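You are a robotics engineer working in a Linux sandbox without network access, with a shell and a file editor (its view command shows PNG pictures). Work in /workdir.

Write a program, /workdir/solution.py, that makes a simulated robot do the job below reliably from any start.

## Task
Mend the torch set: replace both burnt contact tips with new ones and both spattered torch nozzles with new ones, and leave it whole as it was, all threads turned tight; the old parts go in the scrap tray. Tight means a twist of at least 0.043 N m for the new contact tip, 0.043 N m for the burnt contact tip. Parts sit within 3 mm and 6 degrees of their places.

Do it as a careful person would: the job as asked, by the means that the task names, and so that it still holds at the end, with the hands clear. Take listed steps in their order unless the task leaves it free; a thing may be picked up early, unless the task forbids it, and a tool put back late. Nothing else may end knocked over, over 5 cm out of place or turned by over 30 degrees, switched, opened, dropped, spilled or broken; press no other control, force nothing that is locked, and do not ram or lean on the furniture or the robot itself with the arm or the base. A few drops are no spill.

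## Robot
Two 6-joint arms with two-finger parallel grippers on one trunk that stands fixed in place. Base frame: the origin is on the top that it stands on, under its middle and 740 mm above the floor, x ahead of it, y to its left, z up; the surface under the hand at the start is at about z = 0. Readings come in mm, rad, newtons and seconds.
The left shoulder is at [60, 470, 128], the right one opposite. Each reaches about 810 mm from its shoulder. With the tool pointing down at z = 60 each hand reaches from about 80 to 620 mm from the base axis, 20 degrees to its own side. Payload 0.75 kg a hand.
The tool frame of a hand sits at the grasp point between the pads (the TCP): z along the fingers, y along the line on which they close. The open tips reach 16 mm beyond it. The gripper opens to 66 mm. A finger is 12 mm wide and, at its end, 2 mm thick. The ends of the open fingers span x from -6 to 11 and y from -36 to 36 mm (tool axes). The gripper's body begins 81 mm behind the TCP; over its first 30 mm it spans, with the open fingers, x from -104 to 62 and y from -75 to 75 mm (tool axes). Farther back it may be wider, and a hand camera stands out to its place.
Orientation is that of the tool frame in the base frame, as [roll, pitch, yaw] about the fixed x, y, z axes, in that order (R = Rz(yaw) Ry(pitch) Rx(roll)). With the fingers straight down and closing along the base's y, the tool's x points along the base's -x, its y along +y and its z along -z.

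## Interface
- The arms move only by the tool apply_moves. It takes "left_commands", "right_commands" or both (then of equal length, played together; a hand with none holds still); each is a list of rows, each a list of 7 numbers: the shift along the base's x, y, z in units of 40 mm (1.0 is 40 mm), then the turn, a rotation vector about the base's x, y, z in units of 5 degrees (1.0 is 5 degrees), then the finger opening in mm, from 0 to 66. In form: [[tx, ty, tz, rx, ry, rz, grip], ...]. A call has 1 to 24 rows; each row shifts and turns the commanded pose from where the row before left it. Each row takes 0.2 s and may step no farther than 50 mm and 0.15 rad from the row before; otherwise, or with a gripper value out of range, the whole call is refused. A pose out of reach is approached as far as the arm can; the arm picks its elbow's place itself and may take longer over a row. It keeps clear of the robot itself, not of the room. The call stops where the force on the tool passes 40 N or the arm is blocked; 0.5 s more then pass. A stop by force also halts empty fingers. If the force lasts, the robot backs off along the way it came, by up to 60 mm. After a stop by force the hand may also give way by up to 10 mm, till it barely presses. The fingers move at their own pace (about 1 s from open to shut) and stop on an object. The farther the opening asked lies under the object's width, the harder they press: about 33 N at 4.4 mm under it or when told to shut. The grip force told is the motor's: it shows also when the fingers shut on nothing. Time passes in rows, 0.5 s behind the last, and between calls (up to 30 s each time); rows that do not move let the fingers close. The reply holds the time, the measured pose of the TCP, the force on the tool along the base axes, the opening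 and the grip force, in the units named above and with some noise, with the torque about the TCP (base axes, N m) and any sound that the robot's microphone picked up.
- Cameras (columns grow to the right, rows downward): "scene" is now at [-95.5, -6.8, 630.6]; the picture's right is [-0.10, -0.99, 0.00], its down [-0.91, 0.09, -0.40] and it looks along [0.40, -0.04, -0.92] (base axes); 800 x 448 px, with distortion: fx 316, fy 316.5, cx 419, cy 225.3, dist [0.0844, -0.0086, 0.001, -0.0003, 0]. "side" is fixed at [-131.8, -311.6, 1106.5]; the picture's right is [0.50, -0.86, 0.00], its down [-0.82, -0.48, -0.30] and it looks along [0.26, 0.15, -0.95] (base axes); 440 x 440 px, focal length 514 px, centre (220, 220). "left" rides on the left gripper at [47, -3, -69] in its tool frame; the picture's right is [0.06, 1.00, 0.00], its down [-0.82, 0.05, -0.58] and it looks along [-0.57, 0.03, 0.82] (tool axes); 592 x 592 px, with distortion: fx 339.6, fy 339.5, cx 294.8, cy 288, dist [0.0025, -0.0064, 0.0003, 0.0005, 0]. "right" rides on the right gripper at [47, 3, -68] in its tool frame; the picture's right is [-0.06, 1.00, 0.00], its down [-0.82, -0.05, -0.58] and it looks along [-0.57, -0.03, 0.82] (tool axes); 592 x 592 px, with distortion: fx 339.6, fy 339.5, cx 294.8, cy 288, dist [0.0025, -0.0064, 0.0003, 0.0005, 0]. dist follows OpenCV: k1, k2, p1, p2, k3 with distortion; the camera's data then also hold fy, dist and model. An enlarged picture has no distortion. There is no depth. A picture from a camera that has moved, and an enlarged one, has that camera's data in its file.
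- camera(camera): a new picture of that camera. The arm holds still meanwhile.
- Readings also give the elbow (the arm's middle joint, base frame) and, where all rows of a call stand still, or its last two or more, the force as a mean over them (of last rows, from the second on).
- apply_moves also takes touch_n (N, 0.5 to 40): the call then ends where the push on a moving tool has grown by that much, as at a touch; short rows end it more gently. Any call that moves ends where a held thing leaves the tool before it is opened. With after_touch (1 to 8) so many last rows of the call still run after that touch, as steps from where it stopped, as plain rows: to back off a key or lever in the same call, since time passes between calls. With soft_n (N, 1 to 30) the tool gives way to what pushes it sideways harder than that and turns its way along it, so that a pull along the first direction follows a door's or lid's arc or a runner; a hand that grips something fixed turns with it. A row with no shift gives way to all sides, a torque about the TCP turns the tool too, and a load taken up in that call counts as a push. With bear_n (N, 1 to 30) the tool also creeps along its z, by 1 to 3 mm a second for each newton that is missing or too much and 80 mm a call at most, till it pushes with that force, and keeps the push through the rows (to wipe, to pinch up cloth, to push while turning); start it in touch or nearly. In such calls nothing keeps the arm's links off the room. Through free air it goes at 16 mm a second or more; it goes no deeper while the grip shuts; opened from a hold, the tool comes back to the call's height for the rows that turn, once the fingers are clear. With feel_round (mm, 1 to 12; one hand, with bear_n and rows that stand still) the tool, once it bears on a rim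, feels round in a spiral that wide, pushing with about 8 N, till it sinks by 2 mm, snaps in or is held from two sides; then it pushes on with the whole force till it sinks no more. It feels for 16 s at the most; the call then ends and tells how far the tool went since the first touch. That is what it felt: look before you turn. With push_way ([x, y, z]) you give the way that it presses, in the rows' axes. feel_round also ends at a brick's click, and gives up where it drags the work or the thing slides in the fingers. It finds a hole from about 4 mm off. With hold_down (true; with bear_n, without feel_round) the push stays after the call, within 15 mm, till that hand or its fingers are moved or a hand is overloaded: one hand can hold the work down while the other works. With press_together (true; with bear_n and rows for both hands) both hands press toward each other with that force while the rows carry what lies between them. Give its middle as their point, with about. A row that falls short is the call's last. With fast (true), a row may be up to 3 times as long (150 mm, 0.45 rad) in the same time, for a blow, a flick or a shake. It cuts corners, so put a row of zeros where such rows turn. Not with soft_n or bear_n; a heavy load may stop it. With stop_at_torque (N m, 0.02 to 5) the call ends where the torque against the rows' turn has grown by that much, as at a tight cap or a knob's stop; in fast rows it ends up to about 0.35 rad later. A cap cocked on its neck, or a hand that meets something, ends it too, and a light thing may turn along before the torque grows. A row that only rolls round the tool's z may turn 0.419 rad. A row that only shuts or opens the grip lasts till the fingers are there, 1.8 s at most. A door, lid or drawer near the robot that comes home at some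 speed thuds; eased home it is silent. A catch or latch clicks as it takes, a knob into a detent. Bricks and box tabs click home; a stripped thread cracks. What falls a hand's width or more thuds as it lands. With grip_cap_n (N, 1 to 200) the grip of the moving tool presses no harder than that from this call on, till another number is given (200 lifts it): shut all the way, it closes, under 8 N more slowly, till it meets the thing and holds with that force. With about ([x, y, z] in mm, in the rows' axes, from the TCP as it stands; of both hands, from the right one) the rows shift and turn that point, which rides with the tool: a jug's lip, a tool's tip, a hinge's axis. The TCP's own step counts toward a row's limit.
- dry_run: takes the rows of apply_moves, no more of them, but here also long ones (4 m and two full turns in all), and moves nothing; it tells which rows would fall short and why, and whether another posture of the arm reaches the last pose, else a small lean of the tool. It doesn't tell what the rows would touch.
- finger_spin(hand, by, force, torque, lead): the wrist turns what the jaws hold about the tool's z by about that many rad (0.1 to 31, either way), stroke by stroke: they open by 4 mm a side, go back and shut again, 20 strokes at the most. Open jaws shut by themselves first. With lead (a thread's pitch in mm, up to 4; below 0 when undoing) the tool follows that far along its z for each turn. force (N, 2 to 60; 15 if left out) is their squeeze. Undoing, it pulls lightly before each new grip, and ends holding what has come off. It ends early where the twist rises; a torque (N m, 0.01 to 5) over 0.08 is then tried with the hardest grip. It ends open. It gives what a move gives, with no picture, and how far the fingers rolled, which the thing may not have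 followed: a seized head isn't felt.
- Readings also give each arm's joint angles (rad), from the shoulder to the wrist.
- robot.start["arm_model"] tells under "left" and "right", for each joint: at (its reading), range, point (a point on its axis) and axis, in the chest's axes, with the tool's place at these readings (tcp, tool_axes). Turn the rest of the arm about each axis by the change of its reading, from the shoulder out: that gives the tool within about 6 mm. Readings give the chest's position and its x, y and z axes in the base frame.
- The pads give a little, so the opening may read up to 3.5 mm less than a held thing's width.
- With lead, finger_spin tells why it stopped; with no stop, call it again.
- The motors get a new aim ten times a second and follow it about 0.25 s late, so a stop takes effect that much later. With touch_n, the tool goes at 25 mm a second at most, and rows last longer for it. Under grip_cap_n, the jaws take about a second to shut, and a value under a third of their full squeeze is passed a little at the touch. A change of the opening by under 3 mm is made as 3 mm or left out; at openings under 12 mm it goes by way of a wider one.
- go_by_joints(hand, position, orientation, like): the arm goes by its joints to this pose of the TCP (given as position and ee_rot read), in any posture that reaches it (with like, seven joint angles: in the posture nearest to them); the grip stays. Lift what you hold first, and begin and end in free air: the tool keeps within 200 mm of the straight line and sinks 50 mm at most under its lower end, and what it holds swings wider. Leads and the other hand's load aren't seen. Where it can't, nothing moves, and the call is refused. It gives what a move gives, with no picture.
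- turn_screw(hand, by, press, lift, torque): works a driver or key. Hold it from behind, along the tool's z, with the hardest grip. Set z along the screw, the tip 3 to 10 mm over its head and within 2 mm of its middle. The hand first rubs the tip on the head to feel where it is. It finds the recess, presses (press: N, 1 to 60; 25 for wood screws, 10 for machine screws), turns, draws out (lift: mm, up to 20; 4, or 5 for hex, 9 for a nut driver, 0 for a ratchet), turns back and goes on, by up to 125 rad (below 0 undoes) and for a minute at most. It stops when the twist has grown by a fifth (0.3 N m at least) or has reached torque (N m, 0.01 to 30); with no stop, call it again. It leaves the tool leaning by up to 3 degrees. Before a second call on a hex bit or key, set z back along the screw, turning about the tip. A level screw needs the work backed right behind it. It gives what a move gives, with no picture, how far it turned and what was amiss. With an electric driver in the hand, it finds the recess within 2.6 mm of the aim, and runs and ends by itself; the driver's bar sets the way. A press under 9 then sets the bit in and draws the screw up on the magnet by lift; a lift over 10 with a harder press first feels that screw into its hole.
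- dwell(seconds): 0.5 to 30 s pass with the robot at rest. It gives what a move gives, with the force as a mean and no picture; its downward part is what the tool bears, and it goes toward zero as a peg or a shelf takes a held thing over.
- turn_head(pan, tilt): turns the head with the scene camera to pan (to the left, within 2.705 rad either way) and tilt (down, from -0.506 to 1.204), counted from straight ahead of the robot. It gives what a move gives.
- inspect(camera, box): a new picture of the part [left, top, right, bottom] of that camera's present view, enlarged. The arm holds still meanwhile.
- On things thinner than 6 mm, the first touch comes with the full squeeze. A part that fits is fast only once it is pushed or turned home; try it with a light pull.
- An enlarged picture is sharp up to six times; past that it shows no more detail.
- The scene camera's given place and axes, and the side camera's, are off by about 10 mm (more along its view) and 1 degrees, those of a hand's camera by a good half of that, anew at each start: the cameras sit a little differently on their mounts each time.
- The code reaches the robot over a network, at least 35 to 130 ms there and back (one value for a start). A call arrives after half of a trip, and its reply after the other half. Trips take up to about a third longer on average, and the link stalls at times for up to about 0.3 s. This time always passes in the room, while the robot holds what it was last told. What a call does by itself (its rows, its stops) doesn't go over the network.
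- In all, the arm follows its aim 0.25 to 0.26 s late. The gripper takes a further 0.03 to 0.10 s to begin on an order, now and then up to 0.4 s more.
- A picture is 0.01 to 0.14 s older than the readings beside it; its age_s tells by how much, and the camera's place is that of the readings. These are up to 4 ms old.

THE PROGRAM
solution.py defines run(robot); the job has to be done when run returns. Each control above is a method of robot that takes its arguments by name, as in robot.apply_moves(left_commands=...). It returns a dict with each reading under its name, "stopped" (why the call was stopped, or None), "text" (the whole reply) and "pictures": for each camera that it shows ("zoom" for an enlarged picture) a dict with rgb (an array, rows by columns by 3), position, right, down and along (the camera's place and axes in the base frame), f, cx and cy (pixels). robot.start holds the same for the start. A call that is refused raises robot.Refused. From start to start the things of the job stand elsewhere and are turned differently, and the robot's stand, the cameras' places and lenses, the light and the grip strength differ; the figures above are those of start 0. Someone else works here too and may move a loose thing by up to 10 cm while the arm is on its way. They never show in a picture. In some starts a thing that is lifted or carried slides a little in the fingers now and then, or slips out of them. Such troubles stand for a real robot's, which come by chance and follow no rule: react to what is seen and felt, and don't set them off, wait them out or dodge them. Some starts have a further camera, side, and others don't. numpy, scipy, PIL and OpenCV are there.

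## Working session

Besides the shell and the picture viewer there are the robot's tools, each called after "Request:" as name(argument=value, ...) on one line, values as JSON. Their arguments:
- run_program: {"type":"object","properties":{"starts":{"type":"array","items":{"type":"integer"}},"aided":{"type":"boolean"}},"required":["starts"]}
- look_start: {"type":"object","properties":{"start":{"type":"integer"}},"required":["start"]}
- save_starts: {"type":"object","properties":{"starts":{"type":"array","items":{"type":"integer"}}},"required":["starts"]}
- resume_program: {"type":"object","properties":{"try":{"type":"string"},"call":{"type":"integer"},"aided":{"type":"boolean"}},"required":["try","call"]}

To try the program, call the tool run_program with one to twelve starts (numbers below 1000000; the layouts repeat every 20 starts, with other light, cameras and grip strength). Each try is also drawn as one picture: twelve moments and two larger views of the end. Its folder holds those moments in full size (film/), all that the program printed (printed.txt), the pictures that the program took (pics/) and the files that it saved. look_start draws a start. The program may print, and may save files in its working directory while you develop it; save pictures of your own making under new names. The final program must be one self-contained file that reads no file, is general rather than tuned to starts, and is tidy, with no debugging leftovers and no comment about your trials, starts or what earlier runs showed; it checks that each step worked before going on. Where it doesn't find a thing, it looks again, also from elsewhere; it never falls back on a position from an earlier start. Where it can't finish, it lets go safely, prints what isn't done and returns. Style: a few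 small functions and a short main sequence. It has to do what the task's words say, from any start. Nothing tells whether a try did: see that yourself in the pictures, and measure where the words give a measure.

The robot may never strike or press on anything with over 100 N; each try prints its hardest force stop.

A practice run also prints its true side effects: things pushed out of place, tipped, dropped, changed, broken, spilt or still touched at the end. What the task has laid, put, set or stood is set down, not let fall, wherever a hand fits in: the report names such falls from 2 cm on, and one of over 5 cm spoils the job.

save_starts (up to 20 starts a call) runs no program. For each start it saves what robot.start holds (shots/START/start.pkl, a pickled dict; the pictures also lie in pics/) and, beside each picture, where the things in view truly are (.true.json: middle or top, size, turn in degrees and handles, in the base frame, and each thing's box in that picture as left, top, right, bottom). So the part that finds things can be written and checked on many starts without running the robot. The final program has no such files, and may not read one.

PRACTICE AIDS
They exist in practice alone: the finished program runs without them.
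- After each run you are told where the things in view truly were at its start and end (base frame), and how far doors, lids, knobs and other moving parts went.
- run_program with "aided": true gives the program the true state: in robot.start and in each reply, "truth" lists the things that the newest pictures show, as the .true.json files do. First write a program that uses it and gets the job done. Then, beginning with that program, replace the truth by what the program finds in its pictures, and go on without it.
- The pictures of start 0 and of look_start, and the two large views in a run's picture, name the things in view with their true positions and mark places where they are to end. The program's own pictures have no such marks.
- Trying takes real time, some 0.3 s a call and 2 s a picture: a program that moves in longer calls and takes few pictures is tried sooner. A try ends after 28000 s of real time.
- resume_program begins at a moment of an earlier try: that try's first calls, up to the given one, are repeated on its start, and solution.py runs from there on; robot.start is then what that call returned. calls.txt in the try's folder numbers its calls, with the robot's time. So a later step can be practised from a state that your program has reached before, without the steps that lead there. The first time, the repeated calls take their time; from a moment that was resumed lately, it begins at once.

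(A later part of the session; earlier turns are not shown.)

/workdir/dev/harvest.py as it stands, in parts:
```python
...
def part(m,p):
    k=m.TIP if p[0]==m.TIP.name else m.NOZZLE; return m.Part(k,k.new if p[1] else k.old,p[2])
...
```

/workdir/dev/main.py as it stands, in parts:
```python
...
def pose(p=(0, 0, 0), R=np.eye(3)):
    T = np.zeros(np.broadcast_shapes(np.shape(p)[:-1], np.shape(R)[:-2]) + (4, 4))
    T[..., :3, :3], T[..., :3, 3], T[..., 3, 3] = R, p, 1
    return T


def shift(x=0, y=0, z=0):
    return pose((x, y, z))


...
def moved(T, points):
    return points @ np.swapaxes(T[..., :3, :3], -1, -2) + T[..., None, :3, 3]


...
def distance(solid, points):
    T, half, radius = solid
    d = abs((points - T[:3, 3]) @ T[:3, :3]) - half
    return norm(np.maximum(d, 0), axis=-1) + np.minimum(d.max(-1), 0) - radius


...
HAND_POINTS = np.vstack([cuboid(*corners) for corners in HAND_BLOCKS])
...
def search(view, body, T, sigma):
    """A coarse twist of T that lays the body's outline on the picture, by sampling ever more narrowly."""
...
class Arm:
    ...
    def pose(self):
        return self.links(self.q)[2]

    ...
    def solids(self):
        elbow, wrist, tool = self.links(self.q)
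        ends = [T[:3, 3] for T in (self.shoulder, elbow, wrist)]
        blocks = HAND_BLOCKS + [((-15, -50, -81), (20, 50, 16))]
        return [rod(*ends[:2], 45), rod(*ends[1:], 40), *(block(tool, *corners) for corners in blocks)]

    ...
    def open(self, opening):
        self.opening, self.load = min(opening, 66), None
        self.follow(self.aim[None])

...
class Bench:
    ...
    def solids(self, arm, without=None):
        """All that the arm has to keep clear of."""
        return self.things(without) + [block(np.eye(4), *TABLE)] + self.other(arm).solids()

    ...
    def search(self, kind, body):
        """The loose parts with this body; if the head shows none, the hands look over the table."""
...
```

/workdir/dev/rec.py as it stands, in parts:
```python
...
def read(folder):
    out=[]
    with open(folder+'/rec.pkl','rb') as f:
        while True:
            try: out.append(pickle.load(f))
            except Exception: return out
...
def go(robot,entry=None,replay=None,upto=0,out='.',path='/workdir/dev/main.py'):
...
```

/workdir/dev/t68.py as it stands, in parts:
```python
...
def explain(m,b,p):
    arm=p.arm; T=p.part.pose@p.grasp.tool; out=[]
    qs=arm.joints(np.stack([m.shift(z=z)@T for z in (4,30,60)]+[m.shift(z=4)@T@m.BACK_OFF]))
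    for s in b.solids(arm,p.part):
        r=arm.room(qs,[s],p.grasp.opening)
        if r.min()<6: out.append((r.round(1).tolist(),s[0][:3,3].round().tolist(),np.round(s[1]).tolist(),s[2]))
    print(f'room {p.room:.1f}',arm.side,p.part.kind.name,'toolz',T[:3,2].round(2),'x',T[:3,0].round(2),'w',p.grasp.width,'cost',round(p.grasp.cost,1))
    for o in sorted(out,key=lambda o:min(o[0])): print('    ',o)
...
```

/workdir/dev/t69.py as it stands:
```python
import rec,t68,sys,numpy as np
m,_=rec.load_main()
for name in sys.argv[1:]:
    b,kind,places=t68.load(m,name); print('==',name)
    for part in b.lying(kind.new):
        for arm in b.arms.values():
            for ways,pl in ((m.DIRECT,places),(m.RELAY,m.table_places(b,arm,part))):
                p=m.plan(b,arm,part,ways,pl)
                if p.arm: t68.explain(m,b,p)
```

```bash
cd /workdir/runs/038_start77019; grep -n "renew" log.txt | head; awk '$1>=325 && $1<=375' log.txt | cut -c1-260 | grep -v "fit 0\.[0-5]" | head -90
```

```text
293:241 t413  > renew right contact tip
393:331 t566  > renew left contact tip
436:354 t596  > renew left contact tip
513:390 t641  > renew left contact tip
586:421 t681  > renew left contact tip
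656:450 t718  > renew left contact tip
811:582 t938  > renew right nozzle
887:646 t1048  > renew left nozzle
934:698 t1136   TROUBLE renew no nozzle is to be found
935:698 t1136  > renew left nozzle
326 t558    glide r [ 147.7 -135.9  211.5] miss [-0.4 -1.   2. ] 0.5 dq [-0. -9.  4.  1. -2. -2.] F [-0.2, -1.2, -0.4]
326 t558   > travel right [ 260. -470.  335.] z [-0.  0. -1.] q [ 0.  -0.5  1.6 -0.   2.  -0. ]
330 t566    glide r [ 260. -470.  335.] miss [-0.4  0.2  0.3] 0.3 dq [-2. -1. -0.  4.  1.  2.] F [1.3, -0.7, 1.0]
331 t566   fit 0.82 [-0.1  0.1 -2.2  0.9  0.8  0. ] at [ 147.7 -135.5  146.8]
331 t566   fit 0.74 [-0.1  0.1 -3.8  0.1  0.6 -0. ] at [ 147.7 -135.4  149.2]
331 t566   check right contact tip new 146.8
331 t566  > renew left contact tip
331 t566   > survey 
332 t566    fit 0.72 [-1.2 -0.6 -0.  -0.   0.   1.7] at [111.4 258.   -0. ]
332 t566    fit 0.78 [ 2.6 -2.3 -0.   0.  -0.  -0.2] at [ 100.8 -320.7   -0. ]
334 t566    fit 0.67 [-1.  -3.1 -0.6 -0.9  2.8  0. ] at [144.4 -58.6  20.4]
334 t566    fit 0.92 [ 1.4 -4.2  0.7  0.5  2.7 -0. ] at [144.5 -59.   19.3]
335 t566    fit 0.68 [-0.8 -4.2 -4.5 -5.2  0.6 -0. ] at [ 124.2 -171.5   19.3]
335 t566    fit 0.98 [ 0.3 -2.8  4.7 -0.2 -1.5  0. ] at [ 123.7 -171.7   20.7]
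336 t566    fit 0.77 [-0.6 -0.1 -0.4  3.6 -2.2 -0. ] at [ 166.4 -197.8    4.9]
336 t566    fit 0.69 [ 0.6 -0.2  0.  -5.6 -3.   0. ] at [ 166.8 -197.8    4.8]
336 t566    fit 0.77 [-0.4  0.4  7.4  3.8 -2.2  0. ] at [ 166.2 -197.6    5.4]
336 t566    fit 0.72 [ 0.3  0.7 -7.5 -4.7 -3.   0. ] at [ 166.3 -197.5    5.7]
336 t566    fit 0.73 [-0.8 -0.7 -7.9  4.9 -2.4 -0. ] at [ 166.8 -198.     4.3]
336 t566    fit 0.80 [ 0.7 -0.5  7.7 -6.6 -3.4  0. ] at [ 167.1 -197.9    4.5]
336 t566   survey tray [111.4 258.   -0. ] holder [ 100.8 -320.7   -0. ] leaflet [283.6  37.4   0. ] n[143.  -58.6  23. ][-0.7 -0.7 -0. ] n[ 122.9 -171.    23. ][-0. -1.  0.] c[ 166.2 -197.7    5.3][ 1.  -0.  -0.1]
337 t566   > search 
337 t566   plan none
337 t566   plan room -3.1 right [ 166.2 -197.7    5.3] toolz [-0.   0.2 -1. ] w 10 o 24 skew 15 cost 1.0
337 t566   plan none
337 t566   plan room 0.7 right [ 166.2 -197.7    5.3] toolz [-0.   0.5 -0.9] w 32 o 42 skew 0 cost 0.9
337 t566   > pick 
338 t572    > travel right [ 168.5 -224.5   58.2] z [-0.   0.5 -0.9] q [ 0.9 -0.3  2.6  0.6  0.5 -1.2]
341 t579     glide r [ 168.5 -224.5   58.2] miss [ 0.1  0.8 -0.1] 0.3 dq [  4.   4.  -5. -11.   0.  14.] F [0.0, 0.6, 0.6]
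342 t579    fit 0.95 [ 0.1 -0.2  1.2 -5.4 -0.5  0. ] at [ 167.4 -197.6    5. ]
342 t579    fit 0.73 [-0.1 -0.2 -1.2  5.5 -0.8 -0. ] at [ 167.4 -197.6    5. ]
342 t579    > grab 
344 t582     glide r [ 166.  -209.    31.5] miss [-5.2 -1.1 -1.3] 1.6 dq [  0.   2.   0.  15.  26. -18.] F [-1.0, -0.5, 0.3]
345 t583     glide r [ 166.  -209.    31.5] miss [-4.8 -1.5 -1.5] 1.5 dq [-1.  2.  0. 10. 25. -7.] F [0.1, 0.5, -0.5]
346 t584     glide r [ 166.  -209.    31.5] miss [-4.3 -1.  -1.1] 1.4 dq [ 1.  2. -1.  1. 23. -6.] F [0.1, 0.0, -0.1]
347 t586     glide r [ 166.  -209.    31.5] miss [-3.9 -1.5 -1.3] 1.2 dq [ 1.  1.  1. -2. 20.  3.] F [0.6, -0.3, 0.4]
348 t587     glide r [ 166.  -209.    31.5] miss [-3.8 -1.4 -1.2] 1.2 dq [ 1.  1. -0. -3. 20.  4.] F [0.7, -0.2, 0.3]
349 t588     glide r [ 166.  -209.    31.5] miss [-3.7 -1.2 -1. ] 1.2 dq [ 1.  1. -1. -5. 20.  4.] F [-0.9, -0.5, 0.4]
350 t591     STOP stopped in row 11 (right hand): the force on the tool changed by as much as was asked; the commanded pose now lies on the row's line, as far along as the tool got
351 t592     TEXT heard: thud
351 t592     glide r [ 166.8 -201.9   19. ] miss [-6.8 -0.6  3.9] 2.0 dq [  1. -18.  -6. -55.  49.  55.] F [0.4, -0.4, 0.0]
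352 t594     STOP stopped in row 6 (right hand): the force on the tool changed by as much as was asked; the commanded pose now lies on the row's line, as far along as the tool got
352 t594     TEXT heard: thud
353 t595     glide r [ 166.8 -201.9   19. ] miss [-5.3 -0.6  2.6] 1.8 dq [ -3. -11.  -6. -39.  44.  40.] F [1.2, -0.4, 0.8]
353 t595     creep r miss [-5.3 -0.6  2.6] F [1.2, -0.4, 0.8]
354 t596     TROUBLE shut the right hand shut to 0.0 mm instead of 32
354 t596  > renew left contact tip
354 t596   > free_hands 
357 t601    glide r [ 160.8 -223.8   64.1] miss [2.7 0.7 0.9] 0.9 dq [ -0.  -2.   1.  -7. -14.  12.] F [-1.1, 1.1, -0.8]
357 t601    > travel right [ 260. -470.  335.] z [-0.  0. -1.] q [ 0.  -0.5  1.6 -0.   2.  -0. ]
358 t604     glide r [ 163.5 -223.1  208.7] miss [1.5 0.7 0.7] 0.7 dq [ -2.  -3.   3.  -0. -11.  -4.] F [0.4, 0.4, -0.6]
361 t609     glide r [ 260. -470.  335.] miss [ 2.   0.2 -0.2] 0.6 dq [  2.   0.   1.  -2. -10.   6.] F [0.3, 1.4, -0.1]
361 t609   > survey 
362 t609    fit 0.72 [-1.2 -0.6 -0.  -0.   0.   1.8] at [111.5 258.1  -0. ]
362 t609    fit 0.78 [ 2.6 -2.3 -0.   0.  -0.  -0.1] at [ 100.9 -320.5   -0. ]
364 t609    fit 0.68 [-0.9 -3.  -0.4 -0.9  2.7  0. ] at [144.5 -58.3  20.5]
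364 t609    fit 0.93 [ 1.3 -4.1  0.6  0.7  2.8  0. ] at [144.6 -58.7  19.4]
366 t609    fit 0.64 [-0.1 -0.6 -1.5  0.7 -0.3  0. ] at [ 165.3 -195.7    4.4]
366 t609    fit 0.66 [ 0.1  0.   6.1 -0.6  0.1  0. ] at [ 164.9 -195.5    5. ]
366 t609    fit 0.66 [-0.3 -1.2 -9.2  0.7 -0.3  0. ] at [ 165.6 -195.9    3.8]
366 t609   survey tray [111.5 258.1  -0. ] holder [ 100.9 -320.5   -0. ] leaflet [283.7  37.6   0. ] n[143.1 -58.4  23.1][-0.7 -0.7 -0. ] c[ 162.6 -193.8   10.3][1. 0. 0.]
367 t609   check left contact tip new False
367 t609   > survey 
368 t609    fit 0.74 [-1.1 -0.5 -0.  -0.   0.   1.8] at [111.5 258.1  -0. ]
368 t609    fit 0.78 [ 2.6 -2.4 -0.   0.  -0.  -0.1] at [ 100.9 -320.5   -0. ]
370 t609    fit 0.69 [-0.9 -2.9 -0.4 -0.9  2.7  0. ] at [144.5 -58.3  20.6]
370 t609    fit 0.91 [ 1.4 -4.2  0.6  0.5  2.7  0. ] at [144.7 -58.8  19.3]
372 t609    fit 0.64 [-0.1 -0.7 -1.5  1.1 -0.4  0. ] at [ 165.4 -195.7    4.3]
372 t609    fit 0.62 [ 0.1 -0.1  6.3  0.9 -0.4  0. ] at [ 165.1 -195.5    4.9]
372 t609    fit 0.66 [-0.3 -1.2 -9.3  0.8 -0.3  0. ] at [ 165.6 -195.9    3.8]
372 t609   survey tray [111.5 258.1  -0. ] holder [ 100.9 -320.5   -0. ] leaflet [283.7  37.6   0. ] n[143.2 -58.4  23. ][-0.7 -0.7 -0. ] c[ 162.7 -193.8   10.4][ 1. -0. -0.]
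373 t609   > search 
373 t609   plan none
373 t609   plan room -1.9 right [ 162.7 -193.8   10.4] toolz [-0.3  0.1 -1. ] w 10 o 24 skew 15 cost 0.8
373 t609   plan none
373 t609   plan room 0.0 right [ 162.7 -193.8   10.4] toolz [-0.   0.3 -1. ] w 32 o 42 skew 0 cost 0.8
373 t609   > pick 
374 t618    > travel right [ 163.4 -212.    65.6] z [-0.   0.3 -1. ] q [ 1.1 -0.2  2.4  0.1  0.7  2.5]
```

```bash
cd /workdir/dev; time python3 t69.py 038_start77019_331; time python3 t69.py 038_start4034_360
```

```text
== 038_start77019_331
room -3.1 right contact tip toolz [-0.   0.2 -1. ] x [-0.9  0.3  0.1] w 10 cost 1.0
     ([-2.0, 23.7, 53.6, 42.5], [153.0, -61.0, 6.0], [44.0, 129.0, 6.0], 0)
     ([2.5, 16.6, 25.1, 28.1], [148.0, -136.0, 99.0], [0.0, 0.0, 14.0], 11.5)
     ([4.7, 30.7, 60.7, 49.0], [0.0, 0.0, -50.0], [2000.0, 2000.0, 50.0], 0)
room 0.7 right contact tip toolz [-0.   0.5 -0.9] x [-0.1 -0.9 -0.5] w 32 cost 0.9
     ([2.4, 22.5, 50.2, 45.1], [153.0, -61.0, 6.0], [44.0, 129.0, 6.0], 0)
     ([3.5, 29.5, 59.5, 42.4], [0.0, 0.0, -50.0], [2000.0, 2000.0, 50.0], 0)
     ([3.9, 11.2, 32.4, 28.2], [123.0, -171.0, 23.0], [0.0, 0.0, 24.0], 12.5)
== 038_start4034_360
room 2.2 left contact tip toolz [ 0.1  0.2 -1. ] x [-0.9  0.5  0. ] w 10 cost 0.5
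     ([2.8, 15.0, 29.1, 20.4], [2.0, -0.0, 5.0], [0.0, 0.0, 24.0], 50)
     ([3.5, 9.1, 16.0, 7.1], [-85.0, -0.0, 351.0], [0.0, 0.0, 302.0], 30)
     ([4.1, 30.1, 60.1, 48.4], [0.0, 0.0, -50.0], [2000.0, 2000.0, 50.0], 0)
room 2.2 left contact tip toolz [ 0.1  0.2 -1. ] x [-0.9  0.5  0. ] w 10 cost 0.5
     ([2.8, 15.0, 29.1, 20.4], [2.0, -0.0, 5.0], [0.0, 0.0, 24.0], 50)
     ([3.5, 9.1, 16.0, 7.1], [-85.0, -0.0, 351.0], [0.0, 0.0, 302.0], 30)
     ([4.1, 30.1, 60.1, 48.4], [0.0, 0.0, -50.0], [2000.0, 2000.0, 50.0], 0)
room 2.1 right contact tip toolz [ 0.1  0.2 -1. ] x [-0.9  0.5  0. ] w 10 cost 0.5
     ([2.8, 15.0, 29.1, 20.4], [2.0, -0.0, 5.0], [0.0, 0.0, 24.0], 50)
     ([3.5, 9.1, 16.0, 7.1], [-85.0, -0.0, 351.0], [0.0, 0.0, 302.0], 30)
     ([4.1, 30.1, 60.1, 48.4], [0.0, 0.0, -50.0], [2000.0, 2000.0, 50.0], 0)
room 2.1 right contact tip toolz [ 0.1  0.2 -1. ] x [-0.9  0.5  0. ] w 10 cost 0.5
     ([2.8, 15.0, 29.1, 20.4], [2.0, -0.0, 5.0], [0.0, 0.0, 24.0], 50)
     ([3.5, 9.1, 16.0, 7.1], [-85.0, -0.0, 351.0], [0.0, 0.0, 302.0], 30)
     ([4.1, 30.1, 60.1, 48.4], [0.0, 0.0, -50.0], [2000.0, 2000.0, 50.0], 0)
real	0m3.428s
user	0m3.274s
sys	0m0.303s

real	0m5.928s
user	0m5.539s
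sys	0m0.550s
```

```bash
cd /workdir/dev; cat > t70.py <<'EOF'
import rec,sys,collections,re
R=rec.read('/workdir/runs/'+sys.argv[1])
c=collections.Counter()
for n,(name,k,r) in enumerate(R):
    if name=='dry_run':
        t=r.get('text',r.get('refused'))
        key=re.sub(r'[-\d.]+','#',t)[:260]
        c[(list(k)[0][0],key)]+=1
        if c[(list(k)[0][0],key)]==1: print(n,list(k)[0],t[:400].replace('\n',' | '))
for k,v in c.items(): print(v,k[0],k[1][:100])
EOF
python3 t70.py 038_start4034; grep -n "plan\|TROUBLE\|> renew\|> grab\|creep\| shut" ../runs/038_start4034/log.txt | awk -F: '{print $2,$3}' | awk '$1>=240' | cut -c1-170 | head -70
```

```text
244 left_commands left hand would fall short: row 12, 13, 14, 15, 16, 17 (row 12: the arm would meet the robot's body; short by 5.0 mm and 0.0 rad; another posture of the arm reaches the last pose)
247 left_commands left hand would fall short: row 14, 15, 16 (row 14: the arm would meet the robot's body; short by 10.0 mm and 0.0 rad; another posture of the arm reaches the last pose)
249 left_commands left hand would fall short: row 13, 14, 15, 16 (row 13: the arm would meet the robot's body; short by 7.0 mm and 0.0 rad; another posture of the arm reaches the last pose)
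252 left_commands left hand would fall short: row 14, 15 (row 14: the arm would meet the robot's body; short by 6.0 mm and 0.0 rad; another posture of the arm reaches the last pose)
253 left_commands left hand would fall short: row 15 (row 15: the arm would meet the robot's body; short by 5.0 mm and 0.0 rad; another posture of the arm reaches the last pose)
254 left_commands every row is in reach
255 right_commands right hand would fall short: row 13, 14, 15, 16 (row 13: the arm would meet the robot's body; short by 8.0 mm and 0.0 rad; another posture of the arm reaches the last pose)
256 right_commands right hand would fall short: row 13, 14, 15, 16, 17 (row 13: the arm would meet the robot's body; short by 8.0 mm and 0.0 rad; another posture of the arm reaches the last pose)
263 right_commands right hand would fall short: row 14, 15 (row 14: the arm would meet the robot's body; short by 5.0 mm and 0.0 rad; another posture of the arm reaches the last pose)
265 right_commands every row is in reach
375 left_commands left hand would fall short: row 9, 10, 11, 12, 13, 14, 15, 16, 17, 18, 19 (row 9: the arm would meet the robot's body; short by 9.0 mm and 0.0 rad; another posture of the arm reaches the last pose)
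389 right_commands right hand would fall short: row 8, 9, 10, 11, 12, 13, 14, 15, 16, 17, 18, 19 (row 8: the arm would meet the robot's body; short by 5.0 mm and 0.0 rad; another posture of the arm reaches the last pose)
390 right_commands right hand would fall short: row 12, 13, 14, 15, 16, 17 (row 12: the arm would meet the robot's body; short by 7.0 mm and 0.0 rad; another posture of the arm reaches the last pose)
392 right_commands right hand would fall short: row 14, 15, 16 (row 14: the arm would meet the robot's body; short by 10.0 mm and 0.0 rad; another posture of the arm reaches the last pose)
419 left_commands left hand would fall short: row 13, 14, 15, 16, 17 (row 13: the arm would meet the robot's body; short by 10.0 mm and 0.0 rad; another posture of the arm reaches the last pose)
442 right_commands right hand would fall short: row 9, 10, 11, 12, 13, 14, 15, 16, 17, 18, 19 (row 9: the arm would meet the robot's body; short by 11.0 mm and 0.0 rad; another posture of the arm reaches the last pose)
21 l left hand would fall short: row #, #, #, #, #, # (row #: the arm would meet the robot's body; short 
6 l left hand would fall short: row #, #, # (row #: the arm would meet the robot's body; short by # mm a
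6 l left hand would fall short: row #, #, #, # (row #: the arm would meet the robot's body; short by # m
4 l left hand would fall short: row #, # (row #: the arm would meet the robot's body; short by # mm and 
4 l left hand would fall short: row # (row #: the arm would meet the robot's body; short by # mm and # r
5 l every row is in reach
14 r right hand would fall short: row #, #, #, # (row #: the arm would meet the robot's body; short by # 
19 r right hand would fall short: row #, #, #, #, # (row #: the arm would meet the robot's body; short by
5 r right hand would fall short: row #, # (row #: the arm would meet the robot's body; short by # mm and
6 r every row is in reach
4 l left hand would fall short: row #, #, #, #, #, #, #, #, #, #, # (row #: the arm would meet the robot
2 r right hand would fall short: row #, #, #, #, #, #, #, #, #, #, #, # (row #: the arm would meet the r
3 r right hand would fall short: row #, #, #, #, #, # (row #: the arm would meet the robot's body; short
2 r right hand would fall short: row #, #, # (row #: the arm would meet the robot's body; short by # mm 
2 l left hand would fall short: row #, #, #, #, # (row #: the arm would meet the robot's body; short by 
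1 r right hand would fall short: row #, #, #, #, #, #, #, #, #, #, # (row #: the arm would meet the robo
254 t404   plan room -9.0 left [81.7 22.7  4.2] toolz [-0.1 -0.2 -1. ] w 10 o 24 skew 15 cost 1.0 
254 t404   plan none 
265 t404   plan room -9.0 right [81.7 22.7  4.2] toolz [-0.  0. -1.] w 10 o 24 skew 15 cost 0.6 
265 t404   plan room 4.1 right [  23.  -235.2    5.1] toolz [-0.1 -0.  -1. ] w 10 o 20 skew 0 cost 0.1 
270 t420    > grab  
276 t429     creep r miss [ 0.1 -0.5  2.5] F [-0.1, -0.5, -0.3] 
277 t430     shut w 8.6 f 33.1 p [  30.3 -236.7   16.8] 
325 t518    shut w 9.0 f 22.6 p [ 151.5 -134.5  165.7] 
331 t530    shut w 8.6 f 23.9 p [ 151.5 -134.5  166.7] 
336 t541    shut w 9.0 f 22.6 p [ 151.3 -134.7  166.8] 
342 t553    shut w 8.6 f 23.6 p [ 151.7 -134.4  166.4] 
349 t564    shut w 9.0 f 22.8 p [ 151.2 -134.8  165.8] 
360 t581  > renew left contact tip 
380 t581   plan room -9.2 left [81.8 22.7  4.7] toolz [-0.  0. -1.] w 10 o 24 skew 15 cost 0.6 
393 t581   plan room -9.3 right [81.8 22.7  4.7] toolz [-0.  0. -1.] w 10 o 24 skew 15 cost 0.6 
399 t581   plan room -8.4 left [81.8 22.7  4.7] toolz [-0.  -0.2 -1. ] w 10 o 21 skew 20 cost 2.7 
405 t581   plan room -8.5 right [81.8 22.7  4.7] toolz [-0.  -0.2 -1. ] w 10 o 21 skew 20 cost 2.7 
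405 t581   TROUBLE renew no hand fits in at the contact tip 
405 t581  > renew left contact tip 
434 t591   plan room -10.0 left [81.8 22.9  4.7] toolz [-0.  0. -1.] w 10 o 24 skew 15 cost 0.6 
448 t591   plan none 
453 t591   plan room -6.3 left [81.8 22.9  4.7] toolz [-0.2 -0.1 -1. ] w 10 o 21 skew 20 cost 2.7 
459 t591   plan room -9.0 right [81.8 22.9  4.7] toolz [-0.  -0.2 -1. ] w 10 o 21 skew 20 cost 2.7 
465 t613    > grab  
471 t623     creep l miss [-0.7  0.3  2.7] F [0.0, 0.8, -0.2] 
472 t624     shut w 8.6 f 33.4 p [82.4 27.  21. ] 
479 t644    creep l miss [ 1.3 -0.5  2.8] F [-0.2, 0.8, 0.6] 
485 t655   plan room 4.4 left [240. 120.   5.] toolz [-0.  0. -1.] w 10 o 20 skew 0 cost 0.1 
485 t655   plan room 2.9 right [240. 120.   5.] toolz [ 0.1  0.1 -1. ] w 10 o 24 skew 15 cost 1.0 
490 t663    > grab  
495 t672     creep l miss [-0.6 -0.1  1.1] F [0.0, 0.6, -1.3] 
496 t673     shut w 8.6 f 33.3 p [239.4 119.9  18.4] 
546 t761    shut w 8.6 f 23.8 p [149.3  15.5 166.4] 
553 t775    shut w 8.6 f 24.1 p [149.7  16.  166.2] 
558 t786    shut w 8.6 f 23.7 p [149.3  15.5 165.9] 
563 t796    shut w 9.0 f 23.2 p [149.5  15.5 165.7] 
570 t808    shut w 9.0 f 22.5 p [149.4  15.1 165.3] 
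580 t822  > renew right nozzle 
585 t822   plan room 3.3 left [186.4 -76.9  23.6] toolz [-0.1 -0.2 -1. ] w 25.0 o 40 skew 15 cost 0.7 
585 t822   plan none 
585 t822   plan room 3.8 right [186.4 -76.9  23.6] toolz [-0.1 -0.2 -1. ] w 25.0 o 40 skew 15 cost 0.7 
587 t822   plan room 4.2 right [  89.2 -316.9   26.3] toolz [-0.2 -0.2 -1. ] w 25.0 o 35 skew 0 cost 0.2 
592 t838    > grab  
597 t848     creep r miss [-1.  -1.6 -0.5] F [-0.4, -2.1, -0.8] 
598 t849     shut w 23.8 f 32.7 p [  91.8 -315.3   34.3] 
647 t934    shut w 23.4 f 32.8 p [ 150.8 -134.9  155.6] 
656 t951  > renew left nozzle 
660 t951   plan room 3.3 left [186.4 -77.1  23.6] toolz [-0.1 -0.2 -1. ] w 25.0 o 40 skew 15 cost 0.7 
660 t951   plan room 3.8 right [186.4 -77.1  23.6] toolz [-0.1 -0.2 -1. ] w 25.0 o 40 skew 15 cost 0.7 
665 t966    > grab  
674 t981     creep r miss [-0.4 -1.  -1.2] F [-0.7, 0.9, -0.6] 
675 t982     shut w 23.8 f 33.0 p [189.5 -73.4  27.3] 
723 t1064    shut w 23.8 f 32.8 p [149.   15.2 155.6] 
```

```bash
cd /workdir/dev; cat > t71.py <<'EOF'
import rec,sys,t68,numpy as np
run,a,b_=sys.argv[1],int(sys.argv[2]),int(sys.argv[3])
def entry(m,R):
    f=m.plan
    def plan(b,*x):
        p=f(b,*x)
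        if a<=R.n<=b_ and p.arm and p.room<0:
            print(R.n,end=' '); t68.explain(m,b,p)
            T=p.part.pose@p.grasp.tool
            for s in b.solids(p.arm,p.part):
                d=m.distance(s,m.moved(m.shift(z=4)@T,m.HAND_POINTS))
                if d.min()<3: print('       hand pt',m.HAND_POINTS[d.argmin()].round(),round(d.min(),1))
        if R.n>b_: raise rec.Done
        return p
    m.plan=plan; m.run(R)
folder='/workdir/runs/'+run
rec.go(None,entry,folder,10**6,'/workdir/dev/tmp',folder+'/main_copy.py')
EOF
time python3 t71.py 038_start4034 360 460; ls ../runs | grep -E "start(14|34|54|74|94|114|134|154|174|194|314)$"
```

```text
380 room -9.2 left contact tip toolz [-0.  0. -1.] x [-1.   0.2  0. ] w 10 cost 0.6
     ([-8.6, 16.3, 26.9, 22.5], [150.0, 16.0, 98.0], [0.0, 0.0, 13.0], 11.5)
     ([-8.1, -2.3, 26.2, 15.8], [150.0, 16.0, 124.0], [0.0, 0.0, 12.0], 7)
     ([4.1, 30.1, 60.1, 49.1], [0.0, 0.0, -50.0], [2000.0, 2000.0, 50.0], 0)
     ([4.9, 10.9, 18.2, 16.0], [-85.0, -0.0, 351.0], [0.0, 0.0, 302.0], 30)
       hand pt [ -55.    8. -100.] -2.6
       hand pt [ -55.    8. -100.] -2.1
393 room -9.3 right contact tip toolz [-0.  0. -1.] x [-1.   0.2  0. ] w 10 cost 0.6
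     ([-8.6, 16.3, 26.9, 22.5], [150.0, 16.0, 98.0], [0.0, 0.0, 13.0], 11.5)
     ([-8.1, -2.3, 26.2, 15.8], [150.0, 16.0, 124.0], [0.0, 0.0, 12.0], 7)
     ([4.1, 30.1, 60.1, 49.1], [0.0, 0.0, -50.0], [2000.0, 2000.0, 50.0], 0)
     ([4.9, 10.9, 18.2, 16.0], [-85.0, -0.0, 351.0], [0.0, 0.0, 302.0], 30)
       hand pt [ -55.    8. -100.] -2.6
       hand pt [ -55.    8. -100.] -2.1
399 room -8.4 left contact tip toolz [-0.  -0.2 -1. ] x [-1.   0.1  0. ] w 10 cost 2.7
     ([-5.7, 1.2, 27.6, 19.3], [150.0, 16.0, 124.0], [0.0, 0.0, 12.0], 7)
     ([-4.9, 18.7, 29.1, 23.2], [150.0, 16.0, 98.0], [0.0, 0.0, 13.0], 11.5)
     ([4.2, 30.2, 60.2, 48.6], [0.0, 0.0, -50.0], [2000.0, 2000.0, 50.0], 0)
       hand pt [ -55.   -8. -100.] 1.1
       hand pt [ -55.  -23. -112.] 0.3
405 room -8.5 right contact tip toolz [-0.  -0.2 -1. ] x [-1.   0.1  0. ] w 10 cost 2.7
     ([-5.7, 1.2, 27.6, 19.3], [150.0, 16.0, 124.0], [0.0, 0.0, 12.0], 7)
     ([-4.9, 18.7, 29.1, 23.2], [150.0, 16.0, 98.0], [0.0, 0.0, 13.0], 11.5)
     ([4.2, 30.2, 60.2, 48.6], [0.0, 0.0, -50.0], [2000.0, 2000.0, 50.0], 0)
       hand pt [ -55.   -8. -100.] 1.1
       hand pt [ -55.  -23. -112.] 0.3
renew: no hand fits in at the contact tip
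434 room -10.0 left contact tip toolz [-0.  0. -1.] x [-1.   0.2  0. ] w 10 cost 0.6
     ([-9.3, 15.8, 26.5, 21.7], [150.0, 16.0, 98.0], [0.0, 0.0, 13.0], 11.5)
     ([-8.8, -3.1, 25.5, 15.2], [150.0, 16.0, 124.0], [0.0, 0.0, 12.0], 7)
     ([4.0, 30.0, 60.0, 49.0], [0.0, 0.0, -50.0], [2000.0, 2000.0, 50.0], 0)
     ([5.4, 11.5, 18.8, 16.8], [-85.0, -0.0, 351.0], [0.0, 0.0, 302.0], 30)
       hand pt [ -55.    8. -100.] -3.3
       hand pt [ -55.    8. -100.] -2.8
453 room -6.3 left contact tip toolz [-0.1 -0.1 -1. ] x [ 0.7 -0.8 -0. ] w 10 cost 2.7
     ([-2.9, 0.8, 12.6, 5.2], [150.0, 16.0, 98.0], [0.0, 0.0, 13.0], 11.5)
     ([-0.1, 1.6, 6.8, -2.2], [150.0, 16.0, 124.0], [0.0, 0.0, 12.0], 7)
     ([-0.6, 9.7, 23.3, 17.4], [162.0, 16.0, 62.0], [0.0, 0.0, 26.0], 13)
     ([4.0, 30.0, 60.0, 48.2], [0.0, 0.0, -50.0], [2000.0, 2000.0, 50.0], 0)
     ([4.8, 11.9, 20.0, 24.0], [-85.0, -0.0, 351.0], [0.0, 0.0, 302.0], 30)
459 room -9.0 right contact tip toolz [-0.1 -0.2 -1. ] x [-1.   0.1  0. ] w 10 cost 2.7
     ([-6.2, 0.6, 27.1, 18.8], [150.0, 16.0, 124.0], [0.0, 0.0, 12.0], 7)
     ([-5.5, 18.2, 28.6, 22.4], [150.0, 16.0, 98.0], [0.0, 0.0, 13.0], 11.5)
     ([4.2, 30.2, 60.2, 48.6], [0.0, 0.0, -50.0], [2000.0, 2000.0, 50.0], 0)
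       hand pt [ -55.   -8. -100.] 0.5
       hand pt [ -55.  -23. -112.] -0.2
011_start14
015_start14
016_start34
017_start54
020_start94
024_start114
028_start134
029_start154
035_start314
real	0m48.521s
user	0m49.125s
sys	0m0.759s
```

```bash
cd /workdir/dev; cat > t72.py <<'EOF'
import glob,re,sys,numpy as np
out=[]
for f in sorted(sum([glob.glob(f'/workdir/runs/{r}_start*/log.txt') for r in sys.argv[1:]],[])):
    L=open(f).read().split('\n')
    for i,l in enumerate(L):
        if '> grab' in l:
            goal=None;last=None;n=0
            for x in L[i+1:i+12]:
                mm=re.search(r'glide . (\[.*?\]) miss \[(.*?)\] ([\d.]+)',x)
                if not mm: continue
                if goal is None: goal=mm.group(1)
                if mm.group(1)!=goal: break
                last=(np.linalg.norm([float(v) for v in mm.group(2).split()]),float(mm.group(3)),x[:150]); n+=1
            if last: out.append((last[0],n,f.split('/')[3],last[2]))
out.sort(reverse=True)
print(len(out),np.bincount([o[1] for o in out]))
for o in out[:12]: print(round(o[0],1),*o[1:])
EOF
python3 t72.py 030 035 036 038
```

```text
270 [ 0 89 89 36 28 11 17]
4.0 6 038_start77019 349 t588     glide r [ 166.  -209.    31.5] miss [-3.7 -1.2 -1. ] 1.2 dq [ 1.  1. -1. -5. 20.  4.] F [-0.9, -0.5, 0.4]
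3.9 6 038_start77016 151 t248    glide l [ 158.  -133.6  177. ] miss [-0.1  0.8  3.8] 0.3 dq [ 0. -7. -0.  1.  3.  0.] F [-1.1, 2.0, -1.4]
2.2 6 038_start4039 354 t622     glide r [ 162.9 -218.2   31.4] miss [-1.5 -1.6 -0. ] 0.6 dq [ -2.  -4.   1. -16.  13.  16.] F [-0.9, -2.1, -0.5]
1.6 6 038_start77019 385 t634     glide r [ 165.6 -204.7   30. ] miss [1.2 1.  0.3] 0.5 dq [ 1.  0. -1. -7. -7. 12.] F [0.1, 0.0, -0.8]
1.5 6 038_start4037 58 t77    glide l [ 147.5 -128.6  156.1] miss [ 1.3  0.4 -0.7] 0.4 dq [ 0. -1.  3.  9. -3. -9.] F [0.7, -2.3, 0.1]
1.3 6 038_start4035 379 t635     glide l [152.2  53.7  31.5] miss [ 0.7  1.1 -0.3] 0.2 dq [ 1. -1.  4.  2.  0. -1.] F [0.5, 0.1, 0.2]
1.3 6 035_start312 230 t389    glide l [207.8  64.8 179. ] miss [-0.1 -0.1  1.3] 0.4 dq [ 0. -4.  2. -2. -4. -1.] F [1.3, -2.4, 1.7]
1.1 1 038_start4037 150 t251    glide l [ 143.8 -133.5  177. ] miss [0.7 0.9 0.1] 0.2 dq [ 1. -4.  6.  2. -3. -4.] F [0.0, -1.1, 0.8]
1.1 4 035_start315 56 t79    glide l [203.8 -69.2 159.1] miss [ 1.1 -0.1  0.2] 0.3 dq [ 0.  0. -1.  5. -1.  0.] F [-1.0, -2.3, 1.2]
1.1 2 036_start4020 447 t753     glide r [ 222.4 -261.4   45.5] miss [-0.1 -1.1 -0.2] 0.2 dq [-1. -1.  2. -3.  1.  1.] F [-0.1, -0.6, -0.4]
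1.1 2 038_start4035 506 t854     glide r [ 243.1 -187.5   46.1] miss [-0.5 -1.   0. ] 0.1 dq [-0. -3.  4.  0. -1. -1.] F [-0.6, -1.0, -1.3]
1.1 3 036_start4024 434 t713     glide r [ 175.6 -236.5   45.5] miss [0.5 0.7 0.7] 0.4 dq [ 1. -0. -3. -2.  1.  8.] F [0.8, 1.4, -1.2]
```

```bash
cd /workdir/runs; awk '$1>=138 && $1<=160' 038_start77016/log.txt | cut -c1-200; echo; awk '$1>=340 && $1<=372' 038_start4039/log.txt | cut -c1-200 | grep -v " fit "
```

```text
139 t225    glide r [ 260. -470.  335.] miss [-0.9 -0.4  1.5] 0.3 dq [-4. -4. -3.  3.  2. -0.] F [-0.4, 0.2, 0.8]
139 t225   plan room 4.3 left [ 154.3 -143.5  153. ] toolz [-0.2 -0.5 -0.8] w 10 o 26 skew 0 cost 0.0
140 t230   > travel left [ 164.2 -117.1  202. ] z [-0.2 -0.5 -0.8] q [-1.3  0.5  1.1 -0.4  1.1  0.8]
143 t238    glide l [ 164.2 -117.1  202. ] miss [-0.4  0.2  1.6] 0.3 dq [ 1. -4.  2. -4. -2.  4.] F [0.2, -1.2, 0.7]
144 t238   fit 0.68 [ 0.4 -0.4 -0.7 -0.4 -0.  -0.2] at [ 163.6 -116.1  204. ]
144 t238   learn left err [ -2.7   1.6   0.7 -20.6 -19.7 -31.1] [ 7.7 -8.  -0.3] res [0.7, 1.7, 1.2, 0.4, 0.3]
144 t238   > grab 
146 t242    glide l [ 158.  -133.6  177. ] miss [-0.9 -0.8 -2.1] 0.2 dq [-1.  4. -1. -2. -1. -2.] F [-0.1, -4.3, 0.6]
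147 t243    glide l [ 158.  -133.6  177. ] miss [0.4 0.  2.1] 0.4 dq [-1. -3. -2.  5.  1. -0.] F [0.8, -2.4, 1.0]
148 t244    glide l [ 158.  -133.6  177. ] miss [-0.3  0.  -3.8] 0.5 dq [ 0.  6.  0. -1.  2.  1.] F [0.0, 0.7, -0.2]
149 t246    glide l [ 158.  -133.6  177. ] miss [ 0.7 -0.4  1.4] 0.4 dq [ 0. -2. -1.  2. -2. -5.] F [0.3, -1.9, 0.1]
150 t247    glide l [ 158.  -133.6  177. ] miss [-0.3  0.3 -1.1] 0.4 dq [ 0.  2. -1. -2.  4.  6.] F [-0.5, -1.2, 0.6]
151 t248    glide l [ 158.  -133.6  177. ] miss [-0.1  0.8  3.8] 0.3 dq [ 0. -7. -0.  1.  3.  0.] F [-1.1, 2.0, -1.4]
152 t252    glide l [ 155.1 -141.3  165.2] miss [1.  1.1 2.3] 0.2 dq [ 3. -5.  1. -3.  3.  2.] F [0.2, -0.3, -0.3]
152 t252    creep l miss [1.  1.1 2.3] F [0.2, -0.3, -0.3]
153 t253    shut w 8.5 f 32.0 p [ 155.5 -141.4  168. ]
154 t255    glide l [ 155.1 -141.3  194.2] miss [ 0.1  1.4 -2.3] 0.4 dq [ 1. -1.  9. -2. -0.  3.] F [0.0, 2.9, -1.8]
154 t255   > discard 
154 t255    > travel left [ -7.2 277.8  92.2] z [-0.6 -0.1 -0.8] q [-1.3 -0.5  2.6 -0.7  1.1  2. ]
155 t258     glide l [ 155.2 -139.9  223.2] miss [ 0.5  1.  -0.3] 0.2 dq [ 1. -4.  8.  2. -3. -2.] F [1.1, -1.6, 0.1]
158 t264     glide l [ -7.2 277.8  92.2] miss [0.2 0.4 1.4] 0.3 dq [ 3. -8.  0.  1.  4.  0.] F [0.3, 0.2, -0.1]
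159 t264    fit 0.79 [ 0.4  4.8 -0.   0.   0.  -0.6] at [ 39.4 241.6  -0. ]

341 t598   survey tray [112.1 248.3  -0. ] holder [  96.8 -328.7   -0. ] leaflet [284.  27.   0.] n[ 120.2 -179.5   22.9][-0. -1.  0.] n[141.1 -67.4  23.1][-0.7 -0.7 -0. ] c[ 163.2 -206.6    5.1][ 1. 
342 t598   > search 
342 t598   plan none
342 t598   plan room -3.2 right [ 163.2 -206.6    5.1] toolz [ 0.   0.2 -1. ] w 10 o 24 skew 15 cost 1.0
342 t598   plan none
342 t598   plan room 0.7 right [ 163.2 -206.6    5.1] toolz [-0.   0.5 -0.9] w 32 o 42 skew 0 cost 0.9
342 t598   > pick 
343 t605    > travel right [ 164.5 -233.5   58.1] z [-0.   0.5 -0.9] q [ 1.  -0.3  2.6  0.6  0.5 -1.2]
346 t611     glide r [ 164.5 -233.5   58.1] miss [-0.   0.3 -0.6] 0.4 dq [ 2.  5. -4. -7.  2. 11.] F [0.3, 1.0, -0.6]
347 t611    > grab 
349 t615     glide r [ 162.9 -218.2   31.4] miss [-3.6 -1.  -1. ] 0.9 dq [ 6. -0.  2. -8. 11. 18.] F [1.0, 0.0, -0.4]
350 t616     glide r [ 162.9 -218.2   31.4] miss [-2.3 -1.  -0.5] 0.7 dq [-1. -1.  0. -4. 14.  3.] F [0.6, 0.3, -0.6]
351 t618     glide r [ 162.9 -218.2   31.4] miss [-2.3 -0.8 -0.3] 0.7 dq [-1. -1.  1.  4. 13. -7.] F [0.3, 0.1, -0.2]
352 t619     glide r [ 162.9 -218.2   31.4] miss [-1.8 -1.4 -1.4] 0.7 dq [-1.  2.  1. -8. 10.  6.] F [-1.0, -1.1, -0.8]
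353 t621     glide r [ 162.9 -218.2   31.4] miss [-1.1 -0.3  0.6] 0.4 dq [-1. -4.  1.  2.  7.  2.] F [1.2, -0.2, -0.3]
354 t622     glide r [ 162.9 -218.2   31.4] miss [-1.5 -1.6 -0. ] 0.6 dq [ -2.  -4.   1. -16.  13.  16.] F [-0.9, -2.1, -0.5]
355 t625     STOP stopped in row 12 (right hand): the force on the tool changed by as much as was asked; the commanded pose now lies on the row's line, as far along as the tool got
356 t626     glide r [ 163.6 -211.    18.9] miss [-5.6  0.4  2. ] 2.0 dq [ -3.  -7.  -4.  -3.  38. -13.] F [0.4, 0.5, -0.1]
357 t628     STOP stopped in row 6 (right hand): the force on the tool changed by as much as was asked; the commanded pose now lies on the row's line, as far along as the tool got
358 t629     glide r [ 163.6 -211.    18.9] miss [-7.8 -0.5 -0. ] 2.5 dq [-2. -1. -4. -8. 47.  6.] F [1.1, -0.1, 0.4]
358 t629     creep r miss [-7.8 -0.5 -0. ] F [1.1, -0.1, 0.4]
359 t630     shut w 30.8 f 32.9 p [ 156.  -211.1   19.1]
360 t632     glide r [ 163.6 -211.    48.9] miss [2.4 2.9 1.1] 0.9 dq [  1.   4.  -3.  14. -16. -12.] F [1.3, 0.9, -1.1]
360 t632   > lay_aside 
360 t632    > travel right [ 316.3 -337.9   54. ] z [ 0.4 -0.3 -0.9] q [ 0.9 -0.1  2.4 -0.8  0.8  1.8]
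361 t636     glide r [ 166.  -208.   214.5] miss [0.6 1.4 1.4] 1.0 dq [ -0.  -5.   5.   5. -16.  -0.] F [-0.1, 0.9, 0.3]
364 t643     glide r [ 316.3 -337.9   54. ] miss [-0.3  2.1 -0. ] 0.7 dq [ 0. -2. -1.  8. -8. -4.] F [-0.1, -0.1, -0.2]
366 t650    glide r [ 316.3 -337.9   18.5] miss [0.7 0.9 0.5] 0.6 dq [ -4.  -4.   1.   2. -10.  -5.] F [-0.9, -1.0, 3.9]
366 t650    creep r miss [0.7 0.9 0.5] F [-0.9, -1.0, 3.9]
368 t654    glide r [ 297.6 -326.1   58.1] miss [ 1.4  2.4 -0.4] 1.0 dq [ -5.  -1.  -0.   2. -18.  -3.] F [0.8, 1.2, -1.0]
368 t654   > travel right [ 260. -470.  335.] z [-0.  0. -1.] q [ 0.1 -0.4  1.6 -0.   1.9 -0. ]
369 t656    glide r [ 299.  -323.7  208.9] miss [-0.3  1.1  0. ] 1.2 dq [ -1. -11.   9.   4. -19.  -7.] F [0.1, 0.0, 0.9]
372 t661    glide r [ 260. -470.  335.] miss [0.4 0.4 1.1] 1.0 dq [  1.  -7.   2.   1. -11.  -3.] F [-0.7, -0.7, -1.8]
372 t661   > search 
372 t661   plan none
372 t661   plan room 4.0 right [ 320. -340.    5.] toolz [-0.2  0.1 -1. ] w 10 o 20 skew 0 cost 0.5
372 t661   > pick 
```

```bash
cd /workdir/dev; cat > t73.py <<'EOF'
import rec,sys,numpy as np
np.set_printoptions(precision=3,suppress=True,linewidth=200)
R=rec.read('/workdir/runs/'+sys.argv[1]); a,b=int(sys.argv[2]),int(sys.argv[3]); side=sys.argv[4]
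print([ (j['range']) for j in R[0][2]['arm_model'][side]['joints']] if 'joints' in R[0][2]['arm_model'][side] else R[0][2]['arm_model'][side])
for n in range(a,b+1):
    name,k,r=R[n]
    if 'text' in r:
        t=[l for l in r['text'].split('\n') if 'reach' in l or 'short' in l or 'stopped' in l]
        print(n,name,r.get(side+'_joint angles'),r.get(side+'_position'),r.get(side+'_contact_force'),r.get(side+'_ft_torque'),[x[:90] for x in t])
EOF
python3 t73.py 038_start4039 345 360 right;  python3 t73.py 038_start77019 341 354 right | tail -14
```

```text
{'at': [0.62186, -0.27471, 0.0, 1.56329, -0.0007, 1.86244, 0.62064], 'range': [[-3.05433, 3.05433], [-1.81514, 1.22173], [0.0, 0.0], [0.03491, 3.10669], [-3.05433, 3.05433], [-1.8326, 2.19911], [-3.05433, 3.05433]], 'point': [[60.0, -470.0, -48.0], [60.0, -470.0, 0.0], [60.0, -470.0, 0.0], [40.4, -484.0, 304.9], [196.5, -372.1, 360.7], [274.6, -316.2, 388.5], [273.8, -316.8, 283.8]], 'axis': [[0.0, 0.0, 1.0], [-0.5826, 0.8128, 0.0], [0.0, 0.0, 0.0], [-0.5826, 0.8128, 0.0], [0.7806, 0.5595, 0.2786], [-0.5824, 0.8129, -0.0006], [-0.0073, -0.006, -1.0]], 'slides': [False, False, False, False, False, False, False], 'tcp': [273.2, -317.4, 188.8], 'tool_axes': [[-1.0, -0.0003, 0.0065], [-0.0003, 1.0, -0.006], [-0.0065, -0.006, -1.0]]}
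345 go_by_joints [0.955, -0.559, 0.0, 2.246, 0.309, 1.077, -0.75] [168.9, -223.6, 201.2] [1.5, 1.1, 0.9] [-0.1, -0.01, 0.03] []
346 apply_moves [0.956, -0.318, 0.0, 2.62, 0.627, 0.518, -1.18] [163.5, -222.5, 55.7] [0.3, 1.0, -0.6] [-0.03, 0.04, 0.01] []
347 inspect None None None None []
348 apply_moves [0.956, -0.318, 0.0, 2.62, 0.63, 0.518, -1.185] [163.4, -222.3, 55.9] [0.8, 0.8, 0.2] [-0.01, 0.02, 0.03] []
349 apply_moves [1.068, -0.206, 0.0, 2.646, 0.721, 0.318, -1.232] [157.2, -207.3, 29.4] [1.0, 0.0, -0.4] [-0.03, 0.06, 0.02] []
350 apply_moves [1.065, -0.206, 0.0, 2.646, 0.726, 0.318, -1.246] [158.5, -207.3, 29.9] [0.6, 0.3, -0.6] [0.01, -0.06, -0.06] []
351 apply_moves [1.065, -0.206, 0.0, 2.646, 0.73, 0.318, -1.251] [158.4, -207.1, 30.1] [0.3, 0.1, -0.2] [-0.04, -0.02, 0.01] []
352 apply_moves [1.065, -0.204, 0.0, 2.646, 0.717, 0.316, -1.237] [159.0, -207.7, 29.0] [-1.0, -1.1, -0.8] [0.04, -0.05, -0.01] []
353 apply_moves [1.065, -0.209, 0.0, 2.646, 0.728, 0.312, -1.243] [159.6, -206.6, 31.0] [1.2, -0.2, -0.3] [-0.03, 0.02, 0.02] []
354 apply_moves [1.063, -0.209, 0.0, 2.646, 0.709, 0.318, -1.229] [159.3, -207.9, 30.4] [-0.9, -2.1, -0.5] [0.06, -0.06, -0.04] []
355 apply_moves [1.077, -0.143, 0.0, 2.635, 0.881, 0.298, -1.403] [154.4, -199.1, 20.1] [2.3, 0.4, 1.2] [-0.04, 0.06, 0.03] ['stopped in row 12 (right hand): the force on the tool changed by as much as was asked; the']
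356 go_by_joints [1.077, -0.143, 0.0, 2.635, 0.881, 0.295, -1.41] [155.2, -198.8, 19.9] [0.4, 0.5, -0.1] [-0.04, 0.04, 0.08] []
357 apply_moves [1.079, -0.136, 0.0, 2.635, 0.88, 0.311, -1.393] [151.3, -200.2, 17.6] [0.0, 0.7, 1.5] [0.03, -0.11, -0.03] ['stopped in row 6 (right hand): the force on the tool changed by as much as was asked; the ']
358 go_by_joints [1.079, -0.136, 0.0, 2.634, 0.874, 0.304, -1.388] [153.0, -199.8, 17.8] [1.1, -0.1, 0.4] [-0.02, 0.06, 0.05] []
359 apply_moves [1.079, -0.136, 0.0, 2.634, 0.88, 0.302, -1.391] [153.2, -199.4, 18.0] [0.8, -2.1, -0.5] [-0.02, 0.0, 0.01] []
360 apply_moves [1.082, -0.243, 0.0, 2.595, 0.564, 0.351, -1.058] [164.2, -196.0, 49.0] [1.3, 0.9, -1.1] [-0.01, -0.01, 0.01] []
341 apply_moves [0.944, -0.311, 0.0, 2.611, 0.639, 0.538, -1.19] [164.2, -222.1, 56.2] [0.0, 0.6, 0.6] [-0.04, 0.04, 0.0] []
342 inspect None None None None []
343 apply_moves [0.944, -0.311, 0.0, 2.611, 0.646, 0.538, -1.197] [163.9, -221.7, 56.4] [0.9, 0.4, 0.2] [0.0, 0.01, 0.01] []
344 apply_moves [1.075, -0.208, 0.0, 2.646, 0.714, 0.319, -1.225] [155.4, -207.2, 29.2] [-1.0, -0.5, 0.3] [0.03, -0.07, -0.04] []
345 apply_moves [1.073, -0.208, 0.0, 2.646, 0.703, 0.321, -1.21] [155.8, -207.6, 29.0] [0.1, 0.5, -0.5] [-0.03, 0.08, 0.04] []
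346 apply_moves [1.079, -0.208, 0.0, 2.646, 0.698, 0.314, -1.21] [156.3, -207.1, 29.4] [0.1, 0.0, -0.1] [0.03, -0.05, -0.01] []
347 apply_moves [1.075, -0.208, 0.0, 2.648, 0.698, 0.312, -1.208] [156.7, -207.6, 29.2] [0.6, -0.3, 0.4] [-0.06, 0.07, 0.02] []
348 apply_moves [1.075, -0.208, 0.0, 2.648, 0.698, 0.312, -1.208] [156.8, -207.5, 29.3] [0.7, -0.2, 0.3] [-0.01, 0.03, 0.01] []
349 apply_moves [1.075, -0.208, 0.0, 2.648, 0.698, 0.312, -1.21] [156.9, -207.3, 29.5] [-0.9, -0.5, 0.4] [0.02, -0.02, 0.0] []
350 apply_moves [1.089, -0.155, 0.0, 2.634, 0.817, 0.302, -1.323] [152.4, -199.6, 21.7] [1.2, -1.0, 3.1] [-0.02, -0.04, -0.02] ['stopped in row 11 (right hand): the force on the tool changed by as much as was asked; the']
351 go_by_joints [1.091, -0.155, 0.0, 2.634, 0.81, 0.291, -1.312] [154.1, -199.5, 21.9] [0.4, -0.4, 0.0] [-0.05, 0.08, 0.06] []
352 apply_moves [1.086, -0.148, 0.0, 2.635, 0.834, 0.295, -1.34] [153.6, -199.8, 20.7] [2.0, -0.4, 2.3] [-0.01, -0.01, -0.01] ['stopped in row 6 (right hand): the force on the tool changed by as much as was asked; the ']
353 go_by_joints [1.086, -0.148, 0.0, 2.635, 0.827, 0.286, -1.332] [155.5, -199.5, 20.6] [1.2, -0.4, 0.8] [-0.03, 0.06, 0.0] []
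354 apply_moves [1.087, -0.161, 0.0, 2.635, 0.838, 0.29, -1.342] [154.7, -198.1, 24.0] [-2.0, -1.3, 4.7] [-0.04, 0.09, 0.05] []
```

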